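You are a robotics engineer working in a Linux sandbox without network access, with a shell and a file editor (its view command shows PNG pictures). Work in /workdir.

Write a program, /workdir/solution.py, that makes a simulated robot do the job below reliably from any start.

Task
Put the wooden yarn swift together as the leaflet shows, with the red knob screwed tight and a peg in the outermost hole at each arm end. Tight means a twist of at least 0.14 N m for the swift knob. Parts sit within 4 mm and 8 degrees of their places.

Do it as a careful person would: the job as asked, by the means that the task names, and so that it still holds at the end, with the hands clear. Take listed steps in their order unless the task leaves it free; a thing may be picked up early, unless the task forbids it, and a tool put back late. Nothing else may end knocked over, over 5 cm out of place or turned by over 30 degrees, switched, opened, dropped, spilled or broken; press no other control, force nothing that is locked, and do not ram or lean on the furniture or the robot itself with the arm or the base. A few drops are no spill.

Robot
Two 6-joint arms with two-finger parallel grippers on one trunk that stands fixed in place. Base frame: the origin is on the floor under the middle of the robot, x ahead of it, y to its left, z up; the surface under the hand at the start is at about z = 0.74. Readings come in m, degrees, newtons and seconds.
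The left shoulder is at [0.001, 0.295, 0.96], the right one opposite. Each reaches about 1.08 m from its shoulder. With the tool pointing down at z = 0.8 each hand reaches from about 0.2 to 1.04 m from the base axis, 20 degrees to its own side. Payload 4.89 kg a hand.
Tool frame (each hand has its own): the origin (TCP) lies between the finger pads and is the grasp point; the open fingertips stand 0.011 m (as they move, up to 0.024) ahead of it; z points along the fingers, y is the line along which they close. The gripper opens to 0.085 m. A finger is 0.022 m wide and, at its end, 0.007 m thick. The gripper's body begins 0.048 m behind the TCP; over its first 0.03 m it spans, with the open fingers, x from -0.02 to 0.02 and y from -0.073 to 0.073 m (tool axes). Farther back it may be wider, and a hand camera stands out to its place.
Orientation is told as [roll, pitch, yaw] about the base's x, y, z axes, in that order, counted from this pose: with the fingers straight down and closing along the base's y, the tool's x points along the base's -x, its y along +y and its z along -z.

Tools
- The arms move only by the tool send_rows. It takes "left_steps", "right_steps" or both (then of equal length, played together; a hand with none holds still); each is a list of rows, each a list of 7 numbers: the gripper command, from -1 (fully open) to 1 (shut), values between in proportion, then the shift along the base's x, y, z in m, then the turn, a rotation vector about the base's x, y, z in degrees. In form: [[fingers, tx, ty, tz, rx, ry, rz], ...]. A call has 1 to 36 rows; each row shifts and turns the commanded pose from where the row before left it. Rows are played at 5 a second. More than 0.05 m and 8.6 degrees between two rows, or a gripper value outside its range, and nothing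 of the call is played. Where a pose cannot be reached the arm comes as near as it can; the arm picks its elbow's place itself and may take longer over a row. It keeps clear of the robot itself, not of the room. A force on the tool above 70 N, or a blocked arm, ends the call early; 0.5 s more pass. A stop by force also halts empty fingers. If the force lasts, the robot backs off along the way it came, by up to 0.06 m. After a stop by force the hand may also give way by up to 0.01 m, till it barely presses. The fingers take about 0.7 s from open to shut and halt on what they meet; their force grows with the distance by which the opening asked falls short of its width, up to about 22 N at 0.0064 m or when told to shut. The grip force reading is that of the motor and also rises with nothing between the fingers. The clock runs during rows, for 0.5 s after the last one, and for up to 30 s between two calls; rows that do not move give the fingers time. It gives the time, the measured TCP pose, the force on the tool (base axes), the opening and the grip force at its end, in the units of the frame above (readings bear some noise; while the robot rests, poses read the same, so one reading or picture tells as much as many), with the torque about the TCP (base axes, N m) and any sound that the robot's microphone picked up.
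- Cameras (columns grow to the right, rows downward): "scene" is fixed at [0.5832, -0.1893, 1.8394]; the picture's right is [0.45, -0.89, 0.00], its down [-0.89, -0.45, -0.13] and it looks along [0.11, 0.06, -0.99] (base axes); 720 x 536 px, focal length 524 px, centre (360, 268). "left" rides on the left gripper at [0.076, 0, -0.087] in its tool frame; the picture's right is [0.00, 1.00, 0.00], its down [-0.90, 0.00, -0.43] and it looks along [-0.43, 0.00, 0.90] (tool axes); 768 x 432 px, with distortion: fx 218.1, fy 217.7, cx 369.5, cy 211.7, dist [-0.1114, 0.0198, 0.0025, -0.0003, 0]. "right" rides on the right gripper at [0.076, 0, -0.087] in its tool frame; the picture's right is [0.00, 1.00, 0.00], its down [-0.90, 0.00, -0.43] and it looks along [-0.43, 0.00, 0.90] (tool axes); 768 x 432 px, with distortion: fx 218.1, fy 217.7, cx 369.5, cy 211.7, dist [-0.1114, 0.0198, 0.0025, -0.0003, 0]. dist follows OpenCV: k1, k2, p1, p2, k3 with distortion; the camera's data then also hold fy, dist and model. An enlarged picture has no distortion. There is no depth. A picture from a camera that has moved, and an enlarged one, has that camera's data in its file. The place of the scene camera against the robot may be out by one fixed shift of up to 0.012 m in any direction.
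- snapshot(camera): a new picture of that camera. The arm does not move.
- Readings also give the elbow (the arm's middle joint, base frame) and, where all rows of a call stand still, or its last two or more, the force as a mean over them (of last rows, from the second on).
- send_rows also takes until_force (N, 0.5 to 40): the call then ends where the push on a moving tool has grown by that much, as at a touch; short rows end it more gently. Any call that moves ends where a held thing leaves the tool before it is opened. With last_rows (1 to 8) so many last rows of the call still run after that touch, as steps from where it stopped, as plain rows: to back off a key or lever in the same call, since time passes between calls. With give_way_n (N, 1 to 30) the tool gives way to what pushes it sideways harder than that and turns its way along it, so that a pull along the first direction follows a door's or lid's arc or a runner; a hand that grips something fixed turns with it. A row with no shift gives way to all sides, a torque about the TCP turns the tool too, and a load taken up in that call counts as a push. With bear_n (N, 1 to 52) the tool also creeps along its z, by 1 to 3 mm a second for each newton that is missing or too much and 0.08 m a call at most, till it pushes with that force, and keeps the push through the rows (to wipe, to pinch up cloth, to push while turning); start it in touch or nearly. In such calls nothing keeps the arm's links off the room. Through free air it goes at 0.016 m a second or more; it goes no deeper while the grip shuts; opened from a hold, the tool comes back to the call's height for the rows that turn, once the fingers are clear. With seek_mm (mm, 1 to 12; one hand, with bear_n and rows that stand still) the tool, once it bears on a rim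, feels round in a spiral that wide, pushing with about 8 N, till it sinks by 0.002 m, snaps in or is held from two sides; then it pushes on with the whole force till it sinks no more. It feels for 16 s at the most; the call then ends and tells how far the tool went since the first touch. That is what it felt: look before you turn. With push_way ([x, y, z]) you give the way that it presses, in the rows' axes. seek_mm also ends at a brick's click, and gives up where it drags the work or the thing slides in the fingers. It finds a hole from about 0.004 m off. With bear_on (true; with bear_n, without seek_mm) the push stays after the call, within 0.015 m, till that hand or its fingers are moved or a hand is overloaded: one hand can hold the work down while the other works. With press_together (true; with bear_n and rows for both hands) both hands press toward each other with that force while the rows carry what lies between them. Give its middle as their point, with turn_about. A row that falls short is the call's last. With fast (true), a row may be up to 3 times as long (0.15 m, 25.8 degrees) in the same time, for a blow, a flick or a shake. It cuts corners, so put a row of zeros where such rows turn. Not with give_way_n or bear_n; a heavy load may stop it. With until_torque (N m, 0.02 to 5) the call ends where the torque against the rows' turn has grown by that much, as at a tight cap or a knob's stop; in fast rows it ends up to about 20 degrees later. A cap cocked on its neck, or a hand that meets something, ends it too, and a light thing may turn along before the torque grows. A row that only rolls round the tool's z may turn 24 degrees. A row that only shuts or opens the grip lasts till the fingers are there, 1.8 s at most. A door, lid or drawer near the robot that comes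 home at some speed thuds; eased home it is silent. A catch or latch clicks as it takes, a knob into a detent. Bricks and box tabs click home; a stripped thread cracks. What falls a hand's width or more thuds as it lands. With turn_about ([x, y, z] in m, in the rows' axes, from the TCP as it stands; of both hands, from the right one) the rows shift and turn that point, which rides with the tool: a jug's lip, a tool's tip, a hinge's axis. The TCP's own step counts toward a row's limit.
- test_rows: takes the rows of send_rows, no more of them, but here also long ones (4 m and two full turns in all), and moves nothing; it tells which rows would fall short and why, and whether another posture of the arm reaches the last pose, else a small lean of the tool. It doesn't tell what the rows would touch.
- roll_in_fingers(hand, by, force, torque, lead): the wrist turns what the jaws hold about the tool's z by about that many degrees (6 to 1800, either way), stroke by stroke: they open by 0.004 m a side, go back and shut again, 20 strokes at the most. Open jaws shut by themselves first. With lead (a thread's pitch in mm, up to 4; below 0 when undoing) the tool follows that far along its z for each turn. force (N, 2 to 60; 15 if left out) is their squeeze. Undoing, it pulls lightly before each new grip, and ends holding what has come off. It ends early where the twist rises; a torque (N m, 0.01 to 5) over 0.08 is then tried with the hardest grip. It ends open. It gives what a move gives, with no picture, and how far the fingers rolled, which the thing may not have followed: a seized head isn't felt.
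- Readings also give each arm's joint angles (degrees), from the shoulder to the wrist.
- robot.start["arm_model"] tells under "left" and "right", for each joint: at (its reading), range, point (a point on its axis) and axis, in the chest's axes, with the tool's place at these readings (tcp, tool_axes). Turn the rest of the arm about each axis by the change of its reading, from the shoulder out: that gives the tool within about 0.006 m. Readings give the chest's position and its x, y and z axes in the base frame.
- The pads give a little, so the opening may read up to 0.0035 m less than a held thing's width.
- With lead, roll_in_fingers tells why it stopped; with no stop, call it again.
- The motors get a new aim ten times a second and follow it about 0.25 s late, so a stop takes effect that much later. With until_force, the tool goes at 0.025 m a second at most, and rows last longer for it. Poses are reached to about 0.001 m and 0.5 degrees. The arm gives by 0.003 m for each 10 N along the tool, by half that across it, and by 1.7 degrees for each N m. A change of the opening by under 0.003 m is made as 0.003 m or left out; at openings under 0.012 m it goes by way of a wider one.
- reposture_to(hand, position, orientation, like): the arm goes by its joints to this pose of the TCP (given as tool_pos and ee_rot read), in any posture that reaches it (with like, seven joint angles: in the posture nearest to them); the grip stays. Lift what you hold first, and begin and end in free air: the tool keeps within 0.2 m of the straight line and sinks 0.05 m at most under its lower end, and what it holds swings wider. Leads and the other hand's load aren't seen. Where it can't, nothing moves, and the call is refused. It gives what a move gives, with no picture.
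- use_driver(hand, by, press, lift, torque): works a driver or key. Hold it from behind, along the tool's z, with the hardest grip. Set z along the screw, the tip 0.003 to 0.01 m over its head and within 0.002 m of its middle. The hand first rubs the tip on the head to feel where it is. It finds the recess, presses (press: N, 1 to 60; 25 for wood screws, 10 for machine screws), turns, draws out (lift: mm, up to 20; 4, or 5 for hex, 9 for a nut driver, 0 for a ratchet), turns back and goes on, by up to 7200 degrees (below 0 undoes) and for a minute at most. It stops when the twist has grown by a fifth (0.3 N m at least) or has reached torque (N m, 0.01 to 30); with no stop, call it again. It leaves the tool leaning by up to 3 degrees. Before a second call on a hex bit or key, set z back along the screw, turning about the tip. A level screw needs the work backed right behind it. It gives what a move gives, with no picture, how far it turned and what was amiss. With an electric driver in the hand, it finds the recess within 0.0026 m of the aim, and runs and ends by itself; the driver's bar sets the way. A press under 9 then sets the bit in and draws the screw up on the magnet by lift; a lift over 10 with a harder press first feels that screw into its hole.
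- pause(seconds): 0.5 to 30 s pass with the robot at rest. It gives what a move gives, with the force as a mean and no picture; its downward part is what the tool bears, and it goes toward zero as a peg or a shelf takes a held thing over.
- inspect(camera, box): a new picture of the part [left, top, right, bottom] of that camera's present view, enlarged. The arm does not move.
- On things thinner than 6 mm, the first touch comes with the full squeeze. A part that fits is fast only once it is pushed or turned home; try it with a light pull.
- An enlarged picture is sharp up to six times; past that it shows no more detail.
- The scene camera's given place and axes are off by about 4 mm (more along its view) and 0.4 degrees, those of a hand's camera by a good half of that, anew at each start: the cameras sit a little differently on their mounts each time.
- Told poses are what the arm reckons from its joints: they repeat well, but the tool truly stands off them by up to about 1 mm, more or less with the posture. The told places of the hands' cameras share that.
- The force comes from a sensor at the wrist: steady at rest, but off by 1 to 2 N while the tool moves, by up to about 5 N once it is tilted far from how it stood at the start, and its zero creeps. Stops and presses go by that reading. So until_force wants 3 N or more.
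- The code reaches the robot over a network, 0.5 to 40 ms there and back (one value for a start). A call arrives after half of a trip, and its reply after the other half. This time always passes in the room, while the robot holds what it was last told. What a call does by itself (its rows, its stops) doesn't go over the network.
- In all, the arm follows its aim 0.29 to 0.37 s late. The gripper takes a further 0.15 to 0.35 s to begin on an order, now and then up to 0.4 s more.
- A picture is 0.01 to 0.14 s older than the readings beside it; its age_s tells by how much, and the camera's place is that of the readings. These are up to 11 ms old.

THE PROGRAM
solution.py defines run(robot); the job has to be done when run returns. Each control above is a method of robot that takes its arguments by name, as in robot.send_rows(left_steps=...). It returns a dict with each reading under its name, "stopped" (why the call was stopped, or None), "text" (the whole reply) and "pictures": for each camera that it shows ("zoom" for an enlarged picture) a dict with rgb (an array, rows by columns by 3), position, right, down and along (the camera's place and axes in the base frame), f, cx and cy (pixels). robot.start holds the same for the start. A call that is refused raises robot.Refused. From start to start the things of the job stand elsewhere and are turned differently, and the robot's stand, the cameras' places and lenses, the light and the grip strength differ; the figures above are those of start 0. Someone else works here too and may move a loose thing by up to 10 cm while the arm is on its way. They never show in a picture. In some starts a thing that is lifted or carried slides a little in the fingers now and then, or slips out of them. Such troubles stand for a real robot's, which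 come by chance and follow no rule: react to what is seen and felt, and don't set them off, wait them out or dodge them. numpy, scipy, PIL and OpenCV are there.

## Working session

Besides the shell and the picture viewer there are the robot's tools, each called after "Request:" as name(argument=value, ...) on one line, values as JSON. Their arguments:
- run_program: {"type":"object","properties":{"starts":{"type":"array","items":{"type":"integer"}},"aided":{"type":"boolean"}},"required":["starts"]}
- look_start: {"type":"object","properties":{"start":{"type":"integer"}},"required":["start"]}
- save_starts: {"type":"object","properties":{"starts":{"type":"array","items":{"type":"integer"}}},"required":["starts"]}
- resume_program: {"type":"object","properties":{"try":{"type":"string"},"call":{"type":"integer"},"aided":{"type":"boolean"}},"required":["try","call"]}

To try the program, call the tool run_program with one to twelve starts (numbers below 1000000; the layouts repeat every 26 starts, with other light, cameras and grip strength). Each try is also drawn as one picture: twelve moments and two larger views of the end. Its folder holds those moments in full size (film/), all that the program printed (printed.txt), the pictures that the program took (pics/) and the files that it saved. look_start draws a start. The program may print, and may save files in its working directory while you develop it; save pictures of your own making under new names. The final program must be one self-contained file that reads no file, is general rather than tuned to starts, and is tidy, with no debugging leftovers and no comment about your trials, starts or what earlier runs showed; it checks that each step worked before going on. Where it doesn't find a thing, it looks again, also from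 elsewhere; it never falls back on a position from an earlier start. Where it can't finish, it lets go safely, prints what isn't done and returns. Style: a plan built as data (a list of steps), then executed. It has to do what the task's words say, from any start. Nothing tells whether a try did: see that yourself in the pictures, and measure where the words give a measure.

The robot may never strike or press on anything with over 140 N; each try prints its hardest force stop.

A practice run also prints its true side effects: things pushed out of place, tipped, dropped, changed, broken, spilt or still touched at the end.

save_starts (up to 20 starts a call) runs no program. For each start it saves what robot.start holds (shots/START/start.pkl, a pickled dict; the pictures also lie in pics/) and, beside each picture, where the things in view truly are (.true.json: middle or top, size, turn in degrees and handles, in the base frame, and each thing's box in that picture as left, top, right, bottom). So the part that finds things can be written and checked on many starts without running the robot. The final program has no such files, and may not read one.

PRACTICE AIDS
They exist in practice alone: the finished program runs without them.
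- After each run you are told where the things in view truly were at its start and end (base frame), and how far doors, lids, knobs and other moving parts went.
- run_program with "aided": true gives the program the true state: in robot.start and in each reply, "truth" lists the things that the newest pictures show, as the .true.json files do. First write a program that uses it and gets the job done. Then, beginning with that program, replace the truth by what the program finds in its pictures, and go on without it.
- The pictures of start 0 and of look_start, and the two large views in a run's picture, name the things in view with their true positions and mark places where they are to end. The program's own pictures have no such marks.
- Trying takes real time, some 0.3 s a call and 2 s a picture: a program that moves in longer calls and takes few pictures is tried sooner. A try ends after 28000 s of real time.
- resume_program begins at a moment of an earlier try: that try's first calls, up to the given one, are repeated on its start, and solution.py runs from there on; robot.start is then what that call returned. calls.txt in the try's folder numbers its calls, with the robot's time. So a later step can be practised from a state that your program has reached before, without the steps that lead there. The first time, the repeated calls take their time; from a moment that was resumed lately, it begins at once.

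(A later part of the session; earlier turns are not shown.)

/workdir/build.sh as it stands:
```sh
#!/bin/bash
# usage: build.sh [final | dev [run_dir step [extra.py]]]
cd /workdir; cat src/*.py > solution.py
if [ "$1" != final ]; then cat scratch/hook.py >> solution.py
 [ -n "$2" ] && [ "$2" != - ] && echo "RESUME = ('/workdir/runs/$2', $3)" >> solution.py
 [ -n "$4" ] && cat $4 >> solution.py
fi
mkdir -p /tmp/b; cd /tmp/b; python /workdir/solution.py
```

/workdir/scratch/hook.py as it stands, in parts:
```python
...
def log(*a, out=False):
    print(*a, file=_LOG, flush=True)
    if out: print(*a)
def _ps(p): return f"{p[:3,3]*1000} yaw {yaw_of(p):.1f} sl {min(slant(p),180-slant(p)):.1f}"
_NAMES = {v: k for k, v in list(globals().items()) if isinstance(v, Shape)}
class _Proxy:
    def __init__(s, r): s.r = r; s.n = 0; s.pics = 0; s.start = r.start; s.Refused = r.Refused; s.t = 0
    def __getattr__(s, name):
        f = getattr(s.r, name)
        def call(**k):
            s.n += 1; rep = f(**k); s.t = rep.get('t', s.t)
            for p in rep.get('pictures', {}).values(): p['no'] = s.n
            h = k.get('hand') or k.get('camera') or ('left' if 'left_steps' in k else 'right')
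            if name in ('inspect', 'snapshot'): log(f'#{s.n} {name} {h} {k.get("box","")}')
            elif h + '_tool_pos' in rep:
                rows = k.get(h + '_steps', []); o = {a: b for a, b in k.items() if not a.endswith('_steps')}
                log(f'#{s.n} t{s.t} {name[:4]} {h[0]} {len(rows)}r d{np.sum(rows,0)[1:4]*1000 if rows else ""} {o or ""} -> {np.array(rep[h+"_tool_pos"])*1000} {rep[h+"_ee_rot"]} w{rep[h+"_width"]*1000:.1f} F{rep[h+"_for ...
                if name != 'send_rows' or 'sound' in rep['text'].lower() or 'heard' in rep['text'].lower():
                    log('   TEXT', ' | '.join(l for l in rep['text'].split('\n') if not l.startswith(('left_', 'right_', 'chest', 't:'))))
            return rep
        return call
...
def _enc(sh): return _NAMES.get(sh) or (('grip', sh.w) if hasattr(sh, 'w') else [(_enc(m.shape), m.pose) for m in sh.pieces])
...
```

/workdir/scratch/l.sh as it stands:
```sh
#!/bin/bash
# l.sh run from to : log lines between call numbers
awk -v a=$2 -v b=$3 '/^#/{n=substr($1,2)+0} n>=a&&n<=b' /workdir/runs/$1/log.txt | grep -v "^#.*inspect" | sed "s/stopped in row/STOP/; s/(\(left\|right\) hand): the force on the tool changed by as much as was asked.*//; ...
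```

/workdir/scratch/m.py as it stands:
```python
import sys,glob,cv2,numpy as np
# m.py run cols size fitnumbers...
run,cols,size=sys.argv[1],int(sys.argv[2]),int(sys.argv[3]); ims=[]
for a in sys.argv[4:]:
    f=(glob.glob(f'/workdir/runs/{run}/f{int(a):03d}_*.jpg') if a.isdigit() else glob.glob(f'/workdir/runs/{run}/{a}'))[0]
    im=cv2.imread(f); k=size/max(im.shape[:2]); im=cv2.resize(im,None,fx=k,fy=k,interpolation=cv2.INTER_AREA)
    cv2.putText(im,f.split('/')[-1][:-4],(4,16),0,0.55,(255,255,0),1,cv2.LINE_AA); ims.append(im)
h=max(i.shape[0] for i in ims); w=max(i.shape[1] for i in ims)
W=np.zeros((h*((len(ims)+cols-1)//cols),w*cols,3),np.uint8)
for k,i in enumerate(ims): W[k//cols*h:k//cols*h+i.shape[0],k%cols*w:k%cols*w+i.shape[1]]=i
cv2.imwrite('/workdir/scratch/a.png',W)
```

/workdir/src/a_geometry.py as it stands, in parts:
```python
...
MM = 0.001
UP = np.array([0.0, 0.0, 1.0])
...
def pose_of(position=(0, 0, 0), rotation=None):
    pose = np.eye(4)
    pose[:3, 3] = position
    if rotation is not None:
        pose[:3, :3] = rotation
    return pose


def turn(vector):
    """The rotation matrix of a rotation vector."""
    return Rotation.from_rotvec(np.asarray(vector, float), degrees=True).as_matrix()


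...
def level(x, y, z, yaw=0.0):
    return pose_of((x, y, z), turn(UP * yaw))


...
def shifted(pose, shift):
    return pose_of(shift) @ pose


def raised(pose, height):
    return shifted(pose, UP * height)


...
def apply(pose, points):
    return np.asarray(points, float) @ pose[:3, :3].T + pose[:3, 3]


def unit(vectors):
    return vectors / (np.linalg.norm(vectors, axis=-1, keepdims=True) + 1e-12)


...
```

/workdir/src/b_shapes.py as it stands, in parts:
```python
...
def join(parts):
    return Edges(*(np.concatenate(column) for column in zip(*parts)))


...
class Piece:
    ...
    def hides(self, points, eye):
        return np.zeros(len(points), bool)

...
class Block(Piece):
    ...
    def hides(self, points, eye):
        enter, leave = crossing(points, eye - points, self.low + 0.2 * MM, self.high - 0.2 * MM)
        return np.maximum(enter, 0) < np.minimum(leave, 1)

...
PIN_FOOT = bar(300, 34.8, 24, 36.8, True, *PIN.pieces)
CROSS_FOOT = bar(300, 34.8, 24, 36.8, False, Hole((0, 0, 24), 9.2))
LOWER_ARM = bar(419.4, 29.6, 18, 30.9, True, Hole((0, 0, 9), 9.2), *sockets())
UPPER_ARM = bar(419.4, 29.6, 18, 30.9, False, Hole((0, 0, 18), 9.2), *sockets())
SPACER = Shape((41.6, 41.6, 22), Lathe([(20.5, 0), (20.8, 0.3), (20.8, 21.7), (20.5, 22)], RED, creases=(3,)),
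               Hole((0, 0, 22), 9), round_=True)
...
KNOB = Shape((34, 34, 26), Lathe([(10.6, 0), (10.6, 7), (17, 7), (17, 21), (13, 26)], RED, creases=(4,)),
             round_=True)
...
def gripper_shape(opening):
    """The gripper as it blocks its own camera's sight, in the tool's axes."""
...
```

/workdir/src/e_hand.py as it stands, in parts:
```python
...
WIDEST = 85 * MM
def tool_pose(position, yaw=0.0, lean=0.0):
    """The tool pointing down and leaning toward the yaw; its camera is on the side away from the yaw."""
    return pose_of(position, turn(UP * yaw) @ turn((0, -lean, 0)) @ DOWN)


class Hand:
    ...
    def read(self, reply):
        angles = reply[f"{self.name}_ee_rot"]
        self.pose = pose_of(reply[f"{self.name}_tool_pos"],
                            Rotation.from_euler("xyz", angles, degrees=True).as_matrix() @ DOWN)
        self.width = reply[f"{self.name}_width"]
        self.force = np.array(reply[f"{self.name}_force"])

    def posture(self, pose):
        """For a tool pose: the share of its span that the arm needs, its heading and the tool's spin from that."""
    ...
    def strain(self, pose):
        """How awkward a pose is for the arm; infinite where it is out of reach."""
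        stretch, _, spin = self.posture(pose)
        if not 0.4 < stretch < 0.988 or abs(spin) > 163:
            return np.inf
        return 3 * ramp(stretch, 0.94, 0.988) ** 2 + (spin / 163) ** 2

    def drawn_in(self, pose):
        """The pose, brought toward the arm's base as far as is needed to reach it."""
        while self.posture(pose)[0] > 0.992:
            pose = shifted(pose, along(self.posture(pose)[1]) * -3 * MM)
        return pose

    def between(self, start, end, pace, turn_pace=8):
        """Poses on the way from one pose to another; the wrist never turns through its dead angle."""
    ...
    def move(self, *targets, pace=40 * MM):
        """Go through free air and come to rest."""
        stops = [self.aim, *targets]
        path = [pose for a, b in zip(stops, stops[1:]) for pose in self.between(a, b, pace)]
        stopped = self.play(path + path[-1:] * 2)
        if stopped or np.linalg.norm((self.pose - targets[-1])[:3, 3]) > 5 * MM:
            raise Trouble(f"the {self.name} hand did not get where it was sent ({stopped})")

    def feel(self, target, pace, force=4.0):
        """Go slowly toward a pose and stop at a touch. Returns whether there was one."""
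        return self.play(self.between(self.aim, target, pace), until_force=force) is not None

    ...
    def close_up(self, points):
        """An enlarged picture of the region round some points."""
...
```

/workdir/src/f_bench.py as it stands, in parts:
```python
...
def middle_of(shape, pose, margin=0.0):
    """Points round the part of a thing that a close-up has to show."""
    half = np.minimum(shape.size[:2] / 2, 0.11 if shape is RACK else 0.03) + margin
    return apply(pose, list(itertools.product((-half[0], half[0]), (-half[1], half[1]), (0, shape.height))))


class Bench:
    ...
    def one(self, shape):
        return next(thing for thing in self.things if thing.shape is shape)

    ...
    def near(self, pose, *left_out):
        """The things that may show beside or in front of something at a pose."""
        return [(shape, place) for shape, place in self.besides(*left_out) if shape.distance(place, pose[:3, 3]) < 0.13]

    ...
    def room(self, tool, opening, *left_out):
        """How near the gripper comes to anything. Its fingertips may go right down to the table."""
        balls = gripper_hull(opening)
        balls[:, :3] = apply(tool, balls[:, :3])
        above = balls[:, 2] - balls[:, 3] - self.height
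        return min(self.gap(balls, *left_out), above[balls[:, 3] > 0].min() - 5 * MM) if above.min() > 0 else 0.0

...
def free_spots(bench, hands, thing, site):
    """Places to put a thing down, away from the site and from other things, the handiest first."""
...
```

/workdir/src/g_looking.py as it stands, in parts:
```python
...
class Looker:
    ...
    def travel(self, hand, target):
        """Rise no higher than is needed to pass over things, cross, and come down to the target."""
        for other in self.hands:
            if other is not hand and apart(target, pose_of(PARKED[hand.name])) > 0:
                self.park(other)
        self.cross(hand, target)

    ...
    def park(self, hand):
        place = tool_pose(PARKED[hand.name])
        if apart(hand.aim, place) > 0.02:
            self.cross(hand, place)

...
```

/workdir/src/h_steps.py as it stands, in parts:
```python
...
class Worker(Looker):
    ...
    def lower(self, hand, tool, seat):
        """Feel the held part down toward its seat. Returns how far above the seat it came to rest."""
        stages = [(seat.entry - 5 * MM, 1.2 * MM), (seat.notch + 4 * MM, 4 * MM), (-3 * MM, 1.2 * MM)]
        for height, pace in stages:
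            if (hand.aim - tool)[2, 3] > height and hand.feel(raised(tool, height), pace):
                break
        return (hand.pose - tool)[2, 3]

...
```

View /workdir/scratch/a.png

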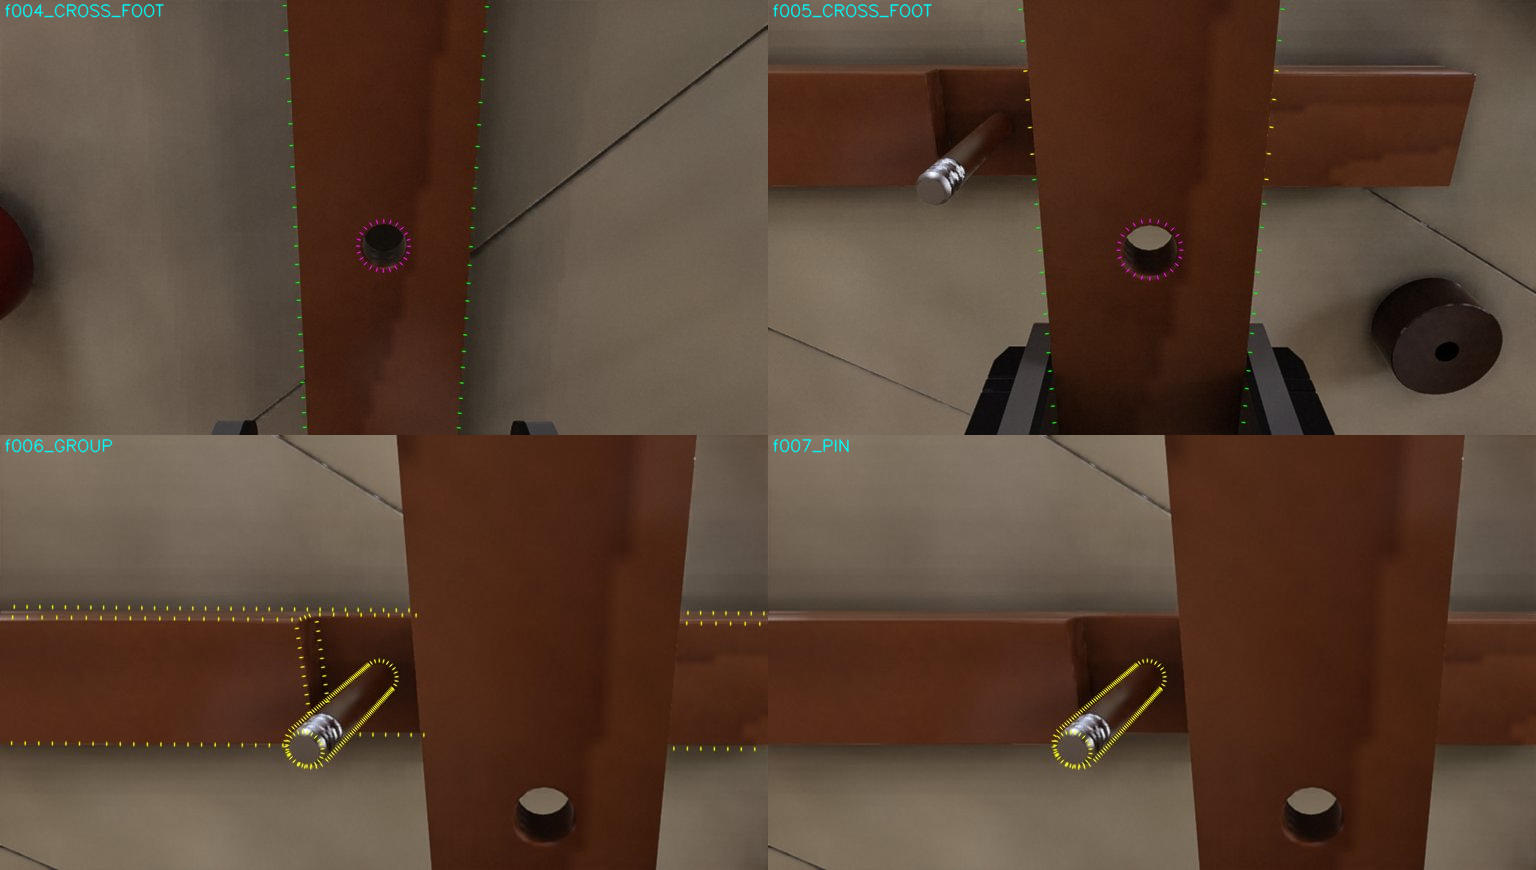

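```bash
cd /workdir && grep -n "CALIB\|inspect" runs/012_start4/log.txt | head -40; ls runs/012_start4/pics | head -80; cat runs/012_start4/pics/*0_zoom.json | head -30
```

```text
9:#5 inspect right [257, 93, 398, 192]
12:#6 inspect right [336, 30, 464, 102]
16:#7 inspect left [292, 35, 420, 107]
20:#8 inspect right [336, 30, 464, 102]
24:#9 inspect left [265, 190, 393, 262]
28:#10 inspect right [397, 147, 525, 238]
32:#11 inspect left [332, 141, 460, 213]
35:#12 inspect left [285, 113, 413, 185]
40:#15 inspect left [306, 144, 434, 216]
42:#17 inspect left [303, 134, 431, 285]
44:#19 inspect left [291, 159, 446, 242]
46:#21 inspect left [306, 137, 434, 287]
48:#23 inspect left [289, 170, 451, 267]
54:   CALIB [-1.6 -0.1  2.9] [0.17, 0.0, -0.01] bar [638.7 114.9 741.7] yaw 88.8 sl 0.0 [0.84, 0.77, 0.91, 0.7, 0.71]
57:#26 inspect right [305, 144, 433, 216]
59:#28 inspect right [305, 134, 433, 286]
61:#30 inspect right [290, 163, 444, 244]
63:#32 inspect right [304, 136, 432, 287]
65:#34 inspect right [288, 174, 449, 268]
71:   CALIB [-1.5 -2.8  5.7] [-0.17, -0.0, 0.0] bar [ 634.7 -350.2  739.7] yaw 96.8 sl 0.0 [0.87, 0.67, 0.88, 0.69, 0.67]
76:#36 inspect right [265, 37, 486, 340]
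86:#45 inspect right [122, 0, 649, 432]
93:#50 inspect right [259, 30, 488, 343]
99:#53 inspect left [330, 65, 458, 267]
000_left.json
000_left.png
000_right.json
000_right.png
000_scene.json
000_scene.png
004_left.json
004_left.png
005_right.json
005_right.png
006_zoom.json
006_zoom.png
007_zoom.json
007_zoom.png
008_zoom.json
008_zoom.png
009_zoom.json
009_zoom.png
010_zoom.json
010_zoom.png
012_zoom.json
012_zoom.png
013_zoom.json
013_zoom.png
014_zoom.json
014_zoom.png
018_zoom.json
018_zoom.png
020_zoom.json
020_zoom.png
023_zoom.json
023_zoom.png
025_zoom.json
025_zoom.png
028_zoom.json
028_zoom.png
032_zoom.json
032_zoom.png
034_zoom.json
034_zoom.png
037_zoom.json
037_zoom.png
039_zoom.json
039_zoom.png
042_zoom.json
042_zoom.png
044_zoom.json
044_zoom.png
056_zoom.json
056_zoom.png
062_zoom.json
062_zoom.png
066_zoom.json
066_zoom.png
{"position": [0.6305, 0.1397, 1.1702], "right": [-0.0005, 1.0, -0.0003], "down": [0.817, 0.0006, 0.5767], "along": [0.5767, 0.0, -0.817], "f": 1275.3, "cx": 629.7, "cy": 132.1, "age_s": 0.021}{"position": [0.6453, 0.1249, 0.9331], "right": [0.8119, -0.5838, 0.0], "down": [-0.5827, -0.8103, 0.062], "along": [-0.0362, -0.0504, -0.998], "f": 612.5, "cx": 391.2, "cy": 224.8, "age_s": 0.032}
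```

```bash
cd /workdir && ls shots/0 shots/0/pics data data/survey | head -60; cat shots/0/pics/000_scene.true.json | head -c 1500
```

```text
data:
survey

data/survey:
0.pkl
0_left.json
0_left.png
0_right.json
0_right.png
1.pkl
10.pkl
10_left.json
10_left.png
10_right.json
10_right.png
11.pkl
11_left.json
11_left.png
11_right.json
11_right.png
12.pkl
12_left.json
12_left.png
12_right.json
12_right.png
13.pkl
13_left.json
13_left.png
13_right.json
13_right.png
14.pkl
14_left.json
14_left.png
14_right.json
14_right.png
15.pkl
15_left.json
15_left.png
15_right.json
15_right.png
16.pkl
16_left.json
16_left.png
16_right.json
16_right.png
17.pkl
17_left.json
17_left.png
17_right.json
17_right.png
18.pkl
18_left.json
18_left.png
18_right.json
18_right.png
19.pkl
19_left.json
19_left.png
19_right.json
19_right.pngcat: shots/0/pics/000_scene.true.json: No such file or directory
```

```bash
cd /workdir && python scratch/m.py 012_start4 3 640 pics/018_zoom.png pics/020_zoom.png pics/023_zoom.png pics/025_zoom.png pics/028_zoom.png pics/034_zoom.png pics/037_zoom.png pics/039_zoom.png pics/042_zoom.png; scratch/l.sh 012_start4 13 50 200
```

```text
#13 t16.1 r 12r d[-220.4 -279.8 -46.7] -> [499.4 -680.2 1050.3] [0.0, -0.3, -0.1] w85.1 F[0.5, 0.2, 0.2] T[-0.02, 0.08, 0.0] 
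#14 t18.5 l 9r d[-81.7 -22.9 -188.2] -> [637.4 116.2 908.4] [-0.2, 0.1, -15.8] w85.1 F[-0.1, -0.3, 0.4] T[0.04, -0.03, 0.0] 
#16 t23.5 l 21r d[-15.3 -21.3 -85.1] -> [623. 94.1 823. ] [0.1, 21.9, -125.7] w85.1 F[-1.4, 0.3, 1.0] T[-0.08, -0.14, -0.04] 
#18 t28.4 l 21r d[-9.9 28.4 0. ] -> [612.7 122.7 823.2] [0.2, -21.7, -15.9] w85.1 F[0.8, -1.2, 0.4] T[0.19, 0.12, 0.03] 
#20 t33.3 l 21r d[23.3 19. 0. ] -> [636.1 141.8 823.1] [-0.1, 21.8, 94.1] w85.1 F[0.5, -0.6, -1.5] T[-0.01, 0.04, -0.05] 
#22 t38.9 l 24r d[30.8 -34.3 -12.9] -> [666.3 107.8 810.9] [0.2, 30.1, -15.7] w85.1 F[-1.6, 0.6, -0.8] T[-0.07, -0.11, 0.0] 
 fit19 LOWER_ARM #15 [638.9 116.5 744.2] yaw 88.8 sl 0.0 d[-0.7 0.5 4.2] score 0.81 hole:0.75 lip:0.73 notch:0.81 side:0.95
 fit20 LOWER_ARM #17 [639.7 113.4 744. ] yaw 88.8 sl 0.0 d[0.2 -0.1 4. ] score 0.79 hole:0.42 lip:0.86 notch:0.93 side:0.93
 fit21 LOWER_ARM #19 [638. 116.7 743.6] yaw 88.8 sl 0.0 d[-3.3 0.7 3.6] score 0.91 hole:1.00 lip:1.00 notch:0.76 side:0.88
 fit22 LOWER_ARM #21 [637. 115.3 743.4] yaw 88.6 sl 0.0 d[-0.1 0.1 3.4] score 0.71 hole:0.42 lip:0.91 notch:0.70 side:0.82
 fit23 LOWER_ARM #23 [639.8 116.3 743.7] yaw 88.8 sl 0.0 d[0.2 0.3 3.7] score 0.60 hole:0.42 lip:0.50 notch:0.89 side:0.59
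 CALIB [-1.6 -0.1 2.9] [0.17, 0.0, -0.01] bar [638.7 114.9 741.7] yaw 88.8 sl 0.0 [0.84, 0.77, 0.91, 0.7, 0.71]
#24 t43.8 l 16r d[-166.8 411.3 240. ] -> [499.2 519.5 1051. ] [0.0, 0.0, 0.0] w85.1 F[-0.2, -0.4, -0.3] T[0.06, -0.04, -0.01] 
#25 t47.0 r 13r d[133.4 331.5 -142. ] -> [632.8 -349. 907.7] [-0.1, 0.0, -6.1] w85.1 F[0.0, -0.2, 0.6] T[0.02, -0.01, 0.0] 
#27 t52.0 r 21r d[-11.6 -23.5 -85.1] -> [620.6 -372.4 822.8] [0.1, 21.7, -116.3] w85.1 F[0.4, -0.1, 0.0] T[0.01, 0.09, 0.03] 
#29 t56.9 r 21r d[-14.5 26.4 0. ] -> [605.4 -345.4 822.6] [0.1, -22.1, -6.4] w85.1 F[0.0, 1.2, 0.8] T[-0.19, 0.01, -0.06] 
#31 t61.9 r 21r d[19.8 22.6 0. ] -> [625.9 -323.4 823. ] [-0.2, 21.8, 103.5] w85.1 F[-0.2, 0.4, 1.2] T[-0.01, -0.09, 0.02] 
#33 t67.4 r 24r d[36. -28.8 -12.9] -> [661.9 -351.3 811.2] [0.1, 29.9, -6.3] w85.1 F[0.4, -1.8, -1.0] T[0.28, 0.17, -0.08] 
 fit24 UPPER_ARM #26 [634.7 -348.7 744.5] yaw 96.8 sl 0.0 d[-1.3 0.3 4.5] score 0.82 hole:0.70 notch:0.83 side:0.91
 fit25 UPPER_ARM #28 [635. -351. 744.9] yaw 96.9 sl 0.0 d[0.3 0.7 4.9] score 0.67 hole:0.33 side:1.00
 fit26 UPPER_ARM #30 [633. -348.4 744.5] yaw 96.8 sl 0.0 d[-4.6 0.4 4.5] score 0.91 hole:1.00 notch:0.93 side:0.79
 fit27 UPPER_ARM #32 [632.8 -349.7 745. ] yaw 96.8 sl 0.0 d[0.2 -0.3 5. ] score 0.67 hole:0.33 side:1.00
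 fit28 UPPER_ARM #34 [637.6 -349.2 745.5] yaw 96.8 sl 0.0 d[-0. -0.4 5.5] score 0.69 hole:0.38 side:1.00
 CALIB [-1.5 -2.8 5.7] [-0.17, -0.0, 0.0] bar [634.7 -350.2 739.7] yaw 96.8 sl 0.0 [0.87, 0.67, 0.88, 0.69, 0.67]
== 2 make room (call 34, t 67.4, real 64)
== 3 set out the foot with the pin (call 34, t 67.4, real 64)
 GRIP 0.0s ('right', 'pin foot', 'cost', 0.0, (0.1), 'open', 49, '[890.4 -232.8 766.1] yaw 149.1 sl 0.0')
#35 t72.0 r 13r d[227.1 118.9 1.2] -> [888.5 -232.5 812.4] [0.0, -0.3, -30.9] w49.1 F[0.2, -0.1, 0.6] T[0.02, 0.03, 0.0] 
 fit29 PIN_FOOT #36 [860. -217.8 739.5] yaw 149.2 sl 0.0 d[0.3 0.2 -0.5] score 0.82 end:0.38 lip:0.82 notch:1.00 pin:0.91 side:0.99
#37 t73.6 r 3r d[-0.3 -2.8 -10.5] -> [888.5 -235. 801.7] [-0.1, -0.2, -30.9] w49.1 F[-0.1, -0.4, 0.1] T[0.06, 0.0, 0.01] 
#38 t76.1 r 9r d[0. 0. -35.] uf5 -> [888.3 -235.1 766.7] [-0.1, -0.3, -30.9] w49.1 F[0.0, -0.1, 0.4] T[0.02, 0.01, 0.02] 
#39 t77.1 r 2r d[0. 0. 0.] -> [888.3 -235.1 766.8] [-0.1, -0.3, -30.9] w49.1 F[-0.1, -0.4, 0.6] T[0.06, -0.01, 0.01] 
#40 t78.1 r 2r d[1.8 -0.6 -1.2] -> [890.1 -236.1 765.4] [-0.1, -0.2, -30.9] w49.1 F[-0.1, 0.0, 0.3] T[0.0, 0.0, 0.01] 
#41 t79.2 r 2r d[-0. 0.4 0.2] -> [890.2 -236.1 765.6] [-0.1, -0.3, -30.9] w49.1 F[-0.1, 0.0, 0.2] T[0.0, 0.01, 0.0] 
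#42 t81.2 r 1r d[0. 0. 0.] -> [890.4 -235.3 765.4] [-0.1, -0.3, -30.9] w36.0 F[-0.8, 0.3, 1.3] T[-0.01, 0.03, 0.05] 
#43 t82.7 r 4r d[0. 0. 15.] -> [890.9 -235.3 781. ] [-0.1, 0.0, -31.0] w36.0 F[0.1, 0.0, -2.0] T[-0.02, -0.03, -0.01] 
#44 t85.6 r 11r d[-90.1 122.9 2.2] -> [799.4 -112.4 782.6] [0.2, 0.1, -59.9] w36.0 F[0.4, 0.1, -1.4] T[-0.07, 0.04, 0.02] 
 fit30 PIN_FOOT #45 [781.3 -82.1 756.9] yaw -59.8 sl 0.2 d[-0.3 0.2 0.5] score 0.88 lip:0.82 notch:0.98 pin:0.78 side:0.95
 HOLD True [35.3 -0.1 25.6] [-0.1 -0.1 -0.1]
#46 t86.9 r 3r d[0.3 -0.2 -0.5] -> [800.2 -112.8 781.9] [0.2, 0.1, -59.9] w36.0 F[0.1, 0.1, -1.3] T[-0.08, 0.0, 0.01] 
#47 t90.4 r 14r d[0. 0. -20.] uf4.0 -> [800.2 -112.2 765.6] [0.1, -0.1, -59.9] w36.0 F[0.1, 0.3, 0.9] T[-0.17, -0.02, -0.01] STOP 14 
#48 t91.7 r 1r d[0. 0. 0.] -> [800.2 -112.2 765.6] [0.1, -0.1, -59.9] w49.1 F[0.2, -0.2, 0.5] T[0.03, 0.03, 0.0] 
#49 t93.7 r 7r d[0. 0. 45.] -> [799.9 -112.3 810.6] [0.1, -0.1, -59.9] w49.1 F[0.3, 0.1, -0.3] T[0.0, 0.05, -0.01] 
 fit31 PIN_FOOT #50 [781.8 -81.7 740.3] yaw -59.7 sl 0.0 d[-0.2 -0.1 -0.4] score 0.60 end:0.00 lip:0.54 notch:0.73 pin:0.89 side:0.84
== 4 lay the cross foot over it (call 50, t 93.7, real 86)
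 GRIP 0.1s ('left', 'cross foot', 'cost', 4.5, (0.6), 'open', 55, '[970.9 76.2 773. ] yaw -103.6 sl 20.0')
```

View /workdir/scratch/a.png

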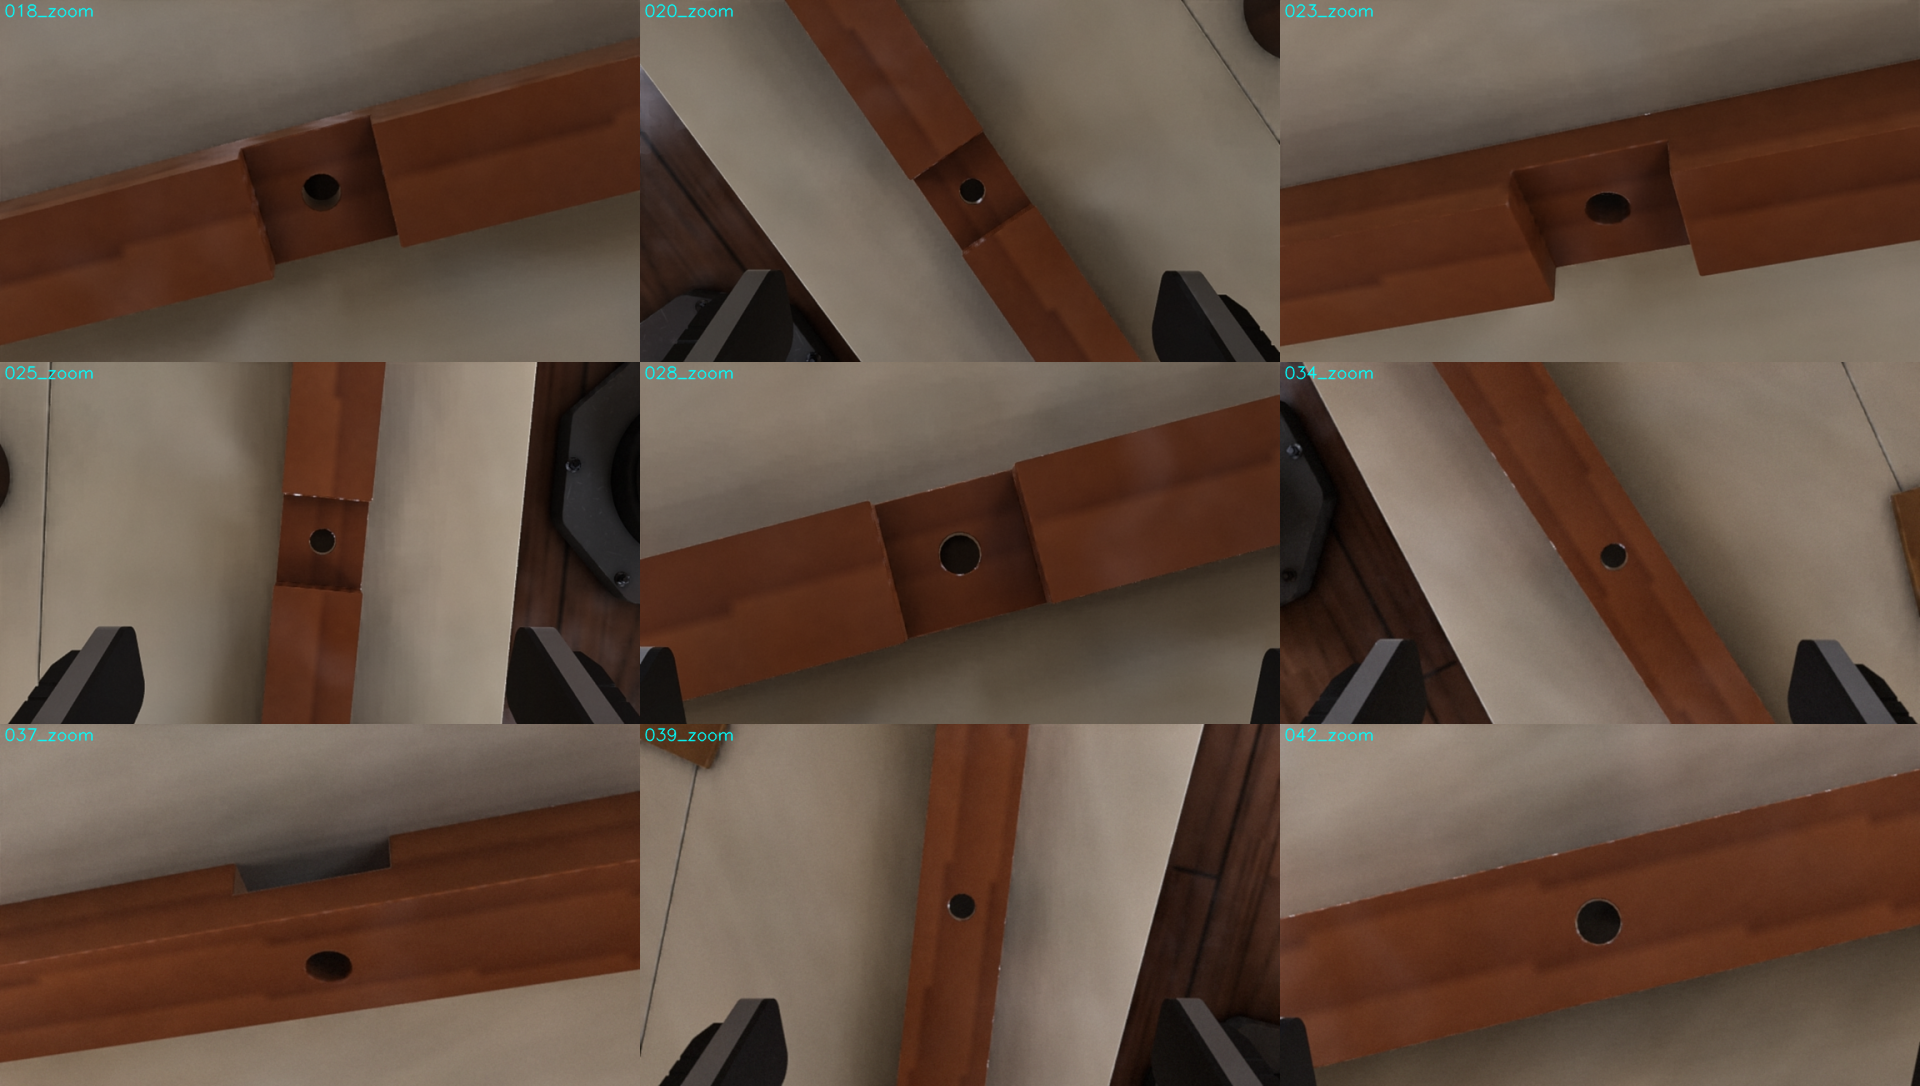

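```bash
cd /workdir && cat > scratch/x_dims.py <<'EOF'
PLAN = PLAN[:2]
def extra(w):
    rng = np.random.default_rng(1); data = []
    b = w.bench
    jobs = {'left': [CROSS_FOOT, PIN_FOOT, LOWER_ARM, SPACER, KNOB], 'right': [PIN_FOOT, UPPER_ARM, LOWER_ARM, SPACER, KNOB]}
    for hand in w.hands:
        hand.opening = WIDEST
        for shape in jobs[hand.name]:
            th = b.one(shape); mid = apply(th.pose, UP * shape.height); got = 0
            for k in range(400):
                if got >= (10 if not shape.round else 6): break
                heading = hand.posture(tool_pose(mid))[1]
                tool = tool_pose((0, 0, 0), heading + rng.uniform(-120, 120), rng.uniform(-30, 30)) @ pose_of(rotation=turn((rng.uniform(-20, 20), 0, 0)))
                cam = tool @ hand.camera
                d = unit(np.array([rng.choice([-1, 0, 1]) * 0.7, rng.choice([-0.6, -0.3, 0.0]), 1])) * rng.uniform(0.14, 0.19)
                tool = shifted(tool, mid - apply(cam, d))
                eye = (tool @ hand.camera)[:3, 3]
                if unit(eye - mid)[2] < 0.6 or not np.isfinite(hand.strain(tool)) or b.room(tool, WIDEST) < 0.02: continue
                if gripper_shape(WIDEST).hides(tool, middle_of(shape, th.pose), eye).any(): continue
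                w.travel(hand, tool); v = hand.close_up(middle_of(shape, th.pose, 5 * MM)); got += 1
                data.append(dict(hand=hand.name, shape=_NAMES[shape], pose=th.pose, meta=v.meta, rgb=v.rgb.astype(np.uint8), tool=v.tool, others=[(_enc(a), p) for a, p in b.near(th.pose, th)]))
            log(hand.name, th.name, got, out=True)
        for spot in free_spots(b, [hand], b.one(SPACER), b.one(PIN_FOOT).pose)[:6:2]:
            hand.opening = 15 * MM
            tool = tool_pose(spot[:3, 3] + UP * 0.045, hand.posture(tool_pose(spot[:3, 3]))[1])
            w.travel(hand, tool); hand.move(raised(tool, -0.015)); hand.feel(raised(tool, -0.03), 0.7 * MM, 3)
            r = w.robot.pause(seconds=1)
            log('TOUCH', hand.name, np.array(r[hand.name + '_tool_pos']) * 1000, r[hand.name + '_force'], hand.width, out=True)
            hand.move(tool)
        w.park(hand)
    pickle.dump(data, open('dims.pkl', 'wb'))
EOF
./build.sh dev 012_start4 2 scratch/x_dims.py
```

```text
(no output)
```

Request:
resume_program(try="runs/012_start4", call=34)

```text
start 4: the program ran to its end; ended at 75 s after 2 calls; force stops 0; side effects: none; picture: runs/016_start4/film.png
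truly, at the start (base frame, m): 
truly, at the end (base frame, m): 
== end 2 (call 34, t 0, real 0)
Traceback (most recent call last):
  File "solution.py", line 1632, in run
    if 'extra' in globals(): extra(w)
                             ~~~~~^^^
  File "solution.py", line 1655, in extra
    w.travel(hand, tool); v = hand.close_up(middle_of(shape, th.pose, 5 * MM)); got += 1
    ~~~~~~~~^^^^^^^^^^^^
  File "solution.py", line 1133, in travel
    self.cross(hand, target)
    ~~~~~~~~~~^^^^^^^^^^^^^^
  File "solution.py", line 1141, in cross
    hand.move(start, end, target, pace=(25 if hand.held else 45) * MM)
    ~~~~~~~~~^^^^^^^^^^^^^^^^^^^^^^^^^^^^^^^^^^^^^^^^^^^^^^^^^^^^^^^^^
  File "solution.py", line 860, in move
    raise Trouble(f"the {self.name} hand did not get where it was sent ({stopped})")
<run_path>.Trouble: the left hand did not get where it was sent (None)
```

```bash
cd /workdir && scratch/l.sh 016_start4 30 50 260
```

```text
#35 t71.0 r 14r d[-163.2 -328.2 240. ] -> [498.7 -679.9 1050.8] [0.0, 0.1, -0.2] w85.1 F[0.6, 0.4, 0.1] T[-0.05, 0.1, 0.0] 
#36 t74.9 l 18r d[408.7 -389.4 -237.4] -> [904.3 132.7 814.2] [0.3, 12.9, 44.6] w85.1 F[-0.4, 0.0, -0.6] T[-0.03, -0.04, 0.0] 
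Traceback (most recent call last):
 File "solution.py", line 1632, in run
 if 'extra' in globals(): extra(w)
 ~~~~~^^^
 File "solution.py", line 1655, in extra
 w.travel(hand, tool); v = hand.close_up(middle_of(shape, th.pose, 5 * MM)); got += 1
 ~~~~~~~~^^^^^^^^^^^^
 File "solution.py", line 1133, in travel
 self.cross(hand, target)
 ~~~~~~~~~~^^^^^^^^^^^^^^
 File "solution.py", line 1141, in cross
 hand.move(start, end, target, pace=(25 if hand.held else 45) * MM)
 ~~~~~~~~~^^^^^^^^^^^^^^^^^^^^^^^^^^^^^^^^^^^^^^^^^^^^^^^^^^^^^^^^^
 File "solution.py", line 860, in move
 raise Trouble(f"the {self.name} hand did not get where it was sent ({stopped})")
<run_path>.Trouble: the left hand did not get where it was sent (None)
```

```bash
cd /workdir && python - <<'EOF'
import re
s=open('scratch/hook.py').read()
s=s.replace("if name != 'send_rows' or 'sound' in rep['text'].lower() or 'heard' in rep['text'].lower():\n                    log('   TEXT', ' | '.join(l for l in rep['text'].split('\\n') if not l.startswith(('left_', 'right_', 'chest', 't:'))))",
"txt = ' | '.join(l for l in rep['text'].split('\\n') if l.strip() and not l.startswith(('left_', 'right_', 'chest', 't:')))\n                if txt not in _SEEN and not rep['stopped'] or name != 'send_rows' or any(k in txt.lower() for k in ('sound', 'heard', 'short', 'reach')): log('   TEXT', txt)\n                _SEEN.add(txt)")
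s=s.replace("class _Proxy:","_SEEN = set()\nclass _Proxy:")
open('scratch/hook.py','w').write(s)
s=open('scratch/x_dims.py').read()
s=s.replace("                w.travel(hand, tool); v =","                try: w.travel(hand, tool)\n                except Trouble: log('ASTRAY', _ps(tool), hand.posture(tool), _ps(hand.pose), out=True)\n                v =")
open('scratch/x_dims.py','w').write(s)
EOF
grep -n TEXT scratch/hook.py; ./build.sh dev 012_start4 2 scratch/x_dims.py
```

```text
26:                if txt not in _SEEN and not rep['stopped'] or name != 'send_rows' or any(k in txt.lower() for k in ('sound', 'heard', 'short', 'reach')): log('   TEXT', txt)
```

Request:
resume_program(try="runs/012_start4", call=34)

```text
start 4: the program ran to its end; ended at 263 s after 88 calls; force stops 0; side effects: swift hub is still touched; picture: runs/017_start4/film.png
truly, at the start (base frame, m): 
truly, at the end (base frame, m): 
== end 2 (call 34, t 0, real 0)
ASTRAY [978.7 165.  792.8] yaw -157.9 sl 15.2 (np.float64(0.9846843172985438), np.float64(-3.595938996539145), np.float64(26.236906083269304)) [946.6 153.1 801.2] yaw -149.2 sl 13.2
left cross foot 10
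ASTRAY [ 780.4 -252.4  859.9] yaw 107.6 sl 28.2 (np.float64(0.981700742932085), np.float64(-28.873415405834486), np.float64(-46.204468920470106)) [ 788.9 -241.3  859. ] yaw 113.2 sl 27.0
ASTRAY [ 831.5 -208.7  835. ] yaw -177.5 sl 20.4 (np.float64(0.97765748220953), np.float64(-33.00488564614551), np.float64(34.52641022617547)) [ 895.2 -111.6  780.2] yaw -117.0 sl 28.8
left pin foot 10
left lower arm 10
left spacer 6
ASTRAY [858.1 310.6 781.9] yaw -130.4 sl 29.2 (np.float64(0.9856723393922318), np.float64(3.0363975437252106), np.float64(42.871414737008394)) [857.7 303.9 781.6] yaw -137.8 sl 27.0
left knob 6
Traceback (most recent call last):
  File "solution.py", line 1634, in run
    if 'extra' in globals(): extra(w)
                             ~~~~~^^^
  File "solution.py", line 1665, in extra
    w.travel(hand, tool); hand.move(raised(tool, -0.015)); hand.feel(raised(tool, -0.03), 0.7 * MM, 3)
                          ~~~~~~~~~^^^^^^^^^^^^^^^^^^^^^^
  File "solution.py", line 860, in move
    raise Trouble(f"the {self.name} hand did not get where it was sent ({stopped})")
<run_path>.Trouble: the left hand did not get where it was sent (None)
```

```bash
cd /workdir && scratch/l.sh 017_start4 30 130 420 | grep -v "^#.*r .*w85.*T\[[^]]*\] *$" | head -40; scratch/l.sh 017_start4 118 130 300
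```

```text
 TEXT right joints allow a turn about the tool's z of: [220.0, -130.0]
 TEXT left hand out of reach, approached as far as the arm can: row 15 (row 15: joint 3 at its end (1 is at the shoulder); short by 0.005 m and 0.0 degrees) | left joints allow a turn about the tool's z of: [220.0, -120.0]
 TEXT left hand out of reach, approached as far as the arm can: row 5 (row 5: joint 3 at its end (1 is at the shoulder); short by 0.018 m and 5.0 degrees) | left joints allow a turn about the tool's z of: [210.0, -130.0]
ASTRAY [978.7 165. 792.8] yaw -157.9 sl 15.2 ((0.9846843172985438), np.float64(-3.595938996539145), np.float64(26.236906083269304)) [946.6 153.1 801.2] yaw -149.2 sl 13.2
 TEXT left joints allow a turn about the tool's z of: [190.0, -150.0]
 TEXT left joints allow a turn about the tool's z of: [100.0, -240.0]
 TEXT left joints allow a turn about the tool's z of: [240.0, -100.0]
 TEXT left joints allow a turn about the tool's z of: [80.0, -260.0]
 TEXT left joints allow a turn about the tool's z of: [270.0, -70.0]
 TEXT left joints allow a turn about the tool's z of: [280.0, -70.0]
 TEXT left joints allow a turn about the tool's z of: [70.0, -270.0]
left cross foot 10
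 TEXT left joints allow a turn about the tool's z of: [280.0, -60.0]
 TEXT left hand out of reach, approached as far as the arm can: row 14 (row 14: joint 3 at its end (1 is at the shoulder); short by 0.016 m and 6.0 degrees) | left joints allow a turn about the tool's z of: [130.0, -210.0]
ASTRAY [780.4 -252.4 859.9] yaw 107.6 sl 28.2 ((0.981700742932085), np.float64(-28.873415405834486), np.float64(-46.204468920470106)) [788.9 -241.3 859. ] yaw 113.2 sl 27.0
 TEXT left joints allow a turn about the tool's z of: [120.0, -220.0]
 TEXT left joints allow a turn about the tool's z of: [180.0, -160.0]
 TEXT left joints allow a turn about the tool's z of: [0.0, 0.0]
 TEXT left hand out of reach, approached as far as the arm can: row 1 (row 1: joint 3 at its end (1 is at the shoulder); short by 0.03 m and 0.0 degrees) | left joints allow a turn about the tool's z of: [260.0, -80.0]
ASTRAY [831.5 -208.7 835. ] yaw -177.5 sl 20.4 ((0.97765748220953), np.float64(-33.00488564614551), np.float64(34.52641022617547)) [895.2 -111.6 780.2] yaw -117.0 sl 28.8
 TEXT left joints allow a turn about the tool's z of: [250.0, -90.0]
left pin foot 10
 TEXT left joints allow a turn about the tool's z of: [170.0, -180.0]
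 TEXT left joints allow a turn about the tool's z of: [130.0, -220.0]
 TEXT left joints allow a turn about the tool's z of: [130.0, -210.0]
 TEXT left joints allow a turn about the tool's z of: [140.0, -210.0]
 TEXT left joints allow a turn about the tool's z of: [270.0, -80.0]
 TEXT left joints allow a turn about the tool's z of: [150.0, -200.0]
 TEXT left joints allow a turn about the tool's z of: [140.0, -200.0]
 TEXT left joints allow a turn about the tool's z of: [260.0, -90.0]
left lower arm 10
 TEXT left joints allow a turn about the tool's z of: [150.0, -190.0]
 TEXT left joints allow a turn about the tool's z of: [210.0, -140.0]
 TEXT left joints allow a turn about the tool's z of: [110.0, -230.0]
 TEXT left joints allow a turn about the tool's z of: [50.0, -290.0]
left spacer 6
 TEXT left joints allow a turn about the tool's z of: [60.0, -280.0]
 TEXT left joints allow a turn about the tool's z of: [80.0, -270.0]
 TEXT left hand out of reach, approached as far as the arm can: row 25 (row 25: joint 3 at its end (1 is at the shoulder); short by 0.008 m and 7.0 degrees) | left joints allow a turn about the tool's z of: [210.0, -140.0]
ASTRAY [858.1 310.6 781.9] yaw -130.4 sl 29.2 ((0.9856723393922318), np.float64(3.0363975437252106), np.float64(42.871414737008394)) [857.7 303.9 781.6] yaw -137.8 sl 27.0
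#119 t258.1 l 19r d[60.6 -72.8 62.8] -> [918.1 230.5 844.5] [16.9, -4.4, -32.4] w85.1 F[-1.2, 0.4, 0.6] T[-0.06, -0.13, -0.05] 
left knob 6
#121 t261.8 l 9r d[-145.8 -123.6 -58.7] -> [771.9 106.6 786.9] [0.1, 0.0, -13.5] w14.4 F[0.4, 1.2, 3.2] T[-0.06, -0.11, -0.01] 
 TEXT left joints allow a turn about the tool's z of: [170.0, -170.0]
#122 t263.0 l 3r d[0. 0. -15.] -> [771.7 106.1 786.9] [0.1, -0.2, -13.5] w14.8 F[-8.6, 2.7, 32.3] T[-0.01, 0.15, -0.01] 
Traceback (most recent call last):
 File "solution.py", line 1634, in run
 if 'extra' in globals(): extra(w)
 ~~~~~^^^
 File "solution.py", line 1665, in extra
 w.travel(hand, tool); hand.move(raised(tool, -0.015)); hand.feel(raised(tool, -0.03), 0.7 * MM, 3)
 ~~~~~~~~~^^^^^^^^^^^^^^^^^^^^^^
 File "solution.py", line 860, in move
 raise Trouble(f"the {self.name} hand did not get where it was sent ({stopped})")
<run_path>.Trouble: the left hand did not get where it was sent (None)
```

View /workdir/runs/017_start4/film.png

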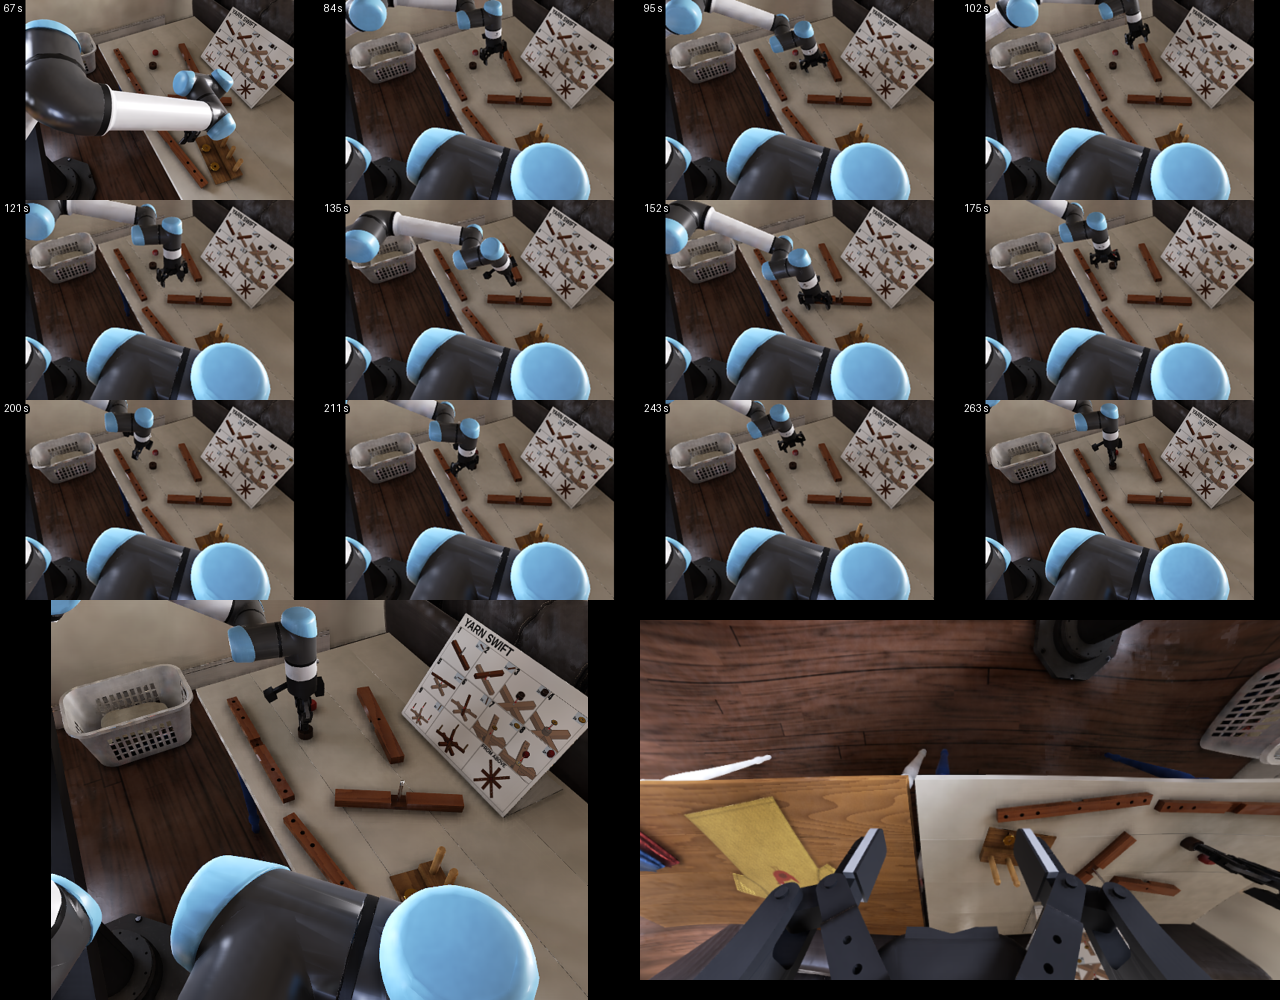

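```bash
cd /workdir && python - <<'EOF'
s=open('src/e_hand.py').read()
s=s.replace("path = [pose for a, b in zip(stops, stops[1:]) for pose in self.between(a, b, pace)]","path = [self.drawn_in(pose) for a, b in zip(stops, stops[1:]) for pose in self.between(a, b, pace)]")
open('src/e_hand.py','w').write(s)
s=open('scratch/hook.py').read()
s=s.replace("""if l.strip() and not l.startswith(""","""if l.strip() and 'joints allow' not in l and not l.startswith(""")
s=s.replace("""{rep.get("sound","")}')""","""{rep.get("sound","")} e{rep[h+"_joint angles"][3]}')""")
open('scratch/hook.py','w').write(s)
s=open('scratch/x_dims.py').read()
s=s.replace("        for spot in free_spots(b, [hand], b.one(SPACER), b.one(PIN_FOOT).pose)[:6:2]:","        pickle.dump(data, open('dims.pkl', 'wb'))\n        for xy in {'left': [(0.72, 0.02), (0.84, 0.05), (0.72, 0.28)], 'right': [(0.72, 0.02), (0.84, 0.05), (0.74, -0.26)]}[hand.name]:\n            spot = level(*xy, 0.74)\n            if b.room(tool_pose(spot[:3, 3] + UP * 0.026), 15 * MM) < 0.01 or not np.isfinite(hand.strain(tool_pose(spot[:3, 3] + UP * 0.05))): continue")
s=s.replace("                v = hand.close_up","                log('STRETCH', round(hand.posture(hand.pose)[0], 4))\n                v = hand.close_up")
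open('scratch/x_dims.py','w').write(s)
EOF
./build.sh dev 012_start4 2 scratch/x_dims.py
```

```text
(no output)
```

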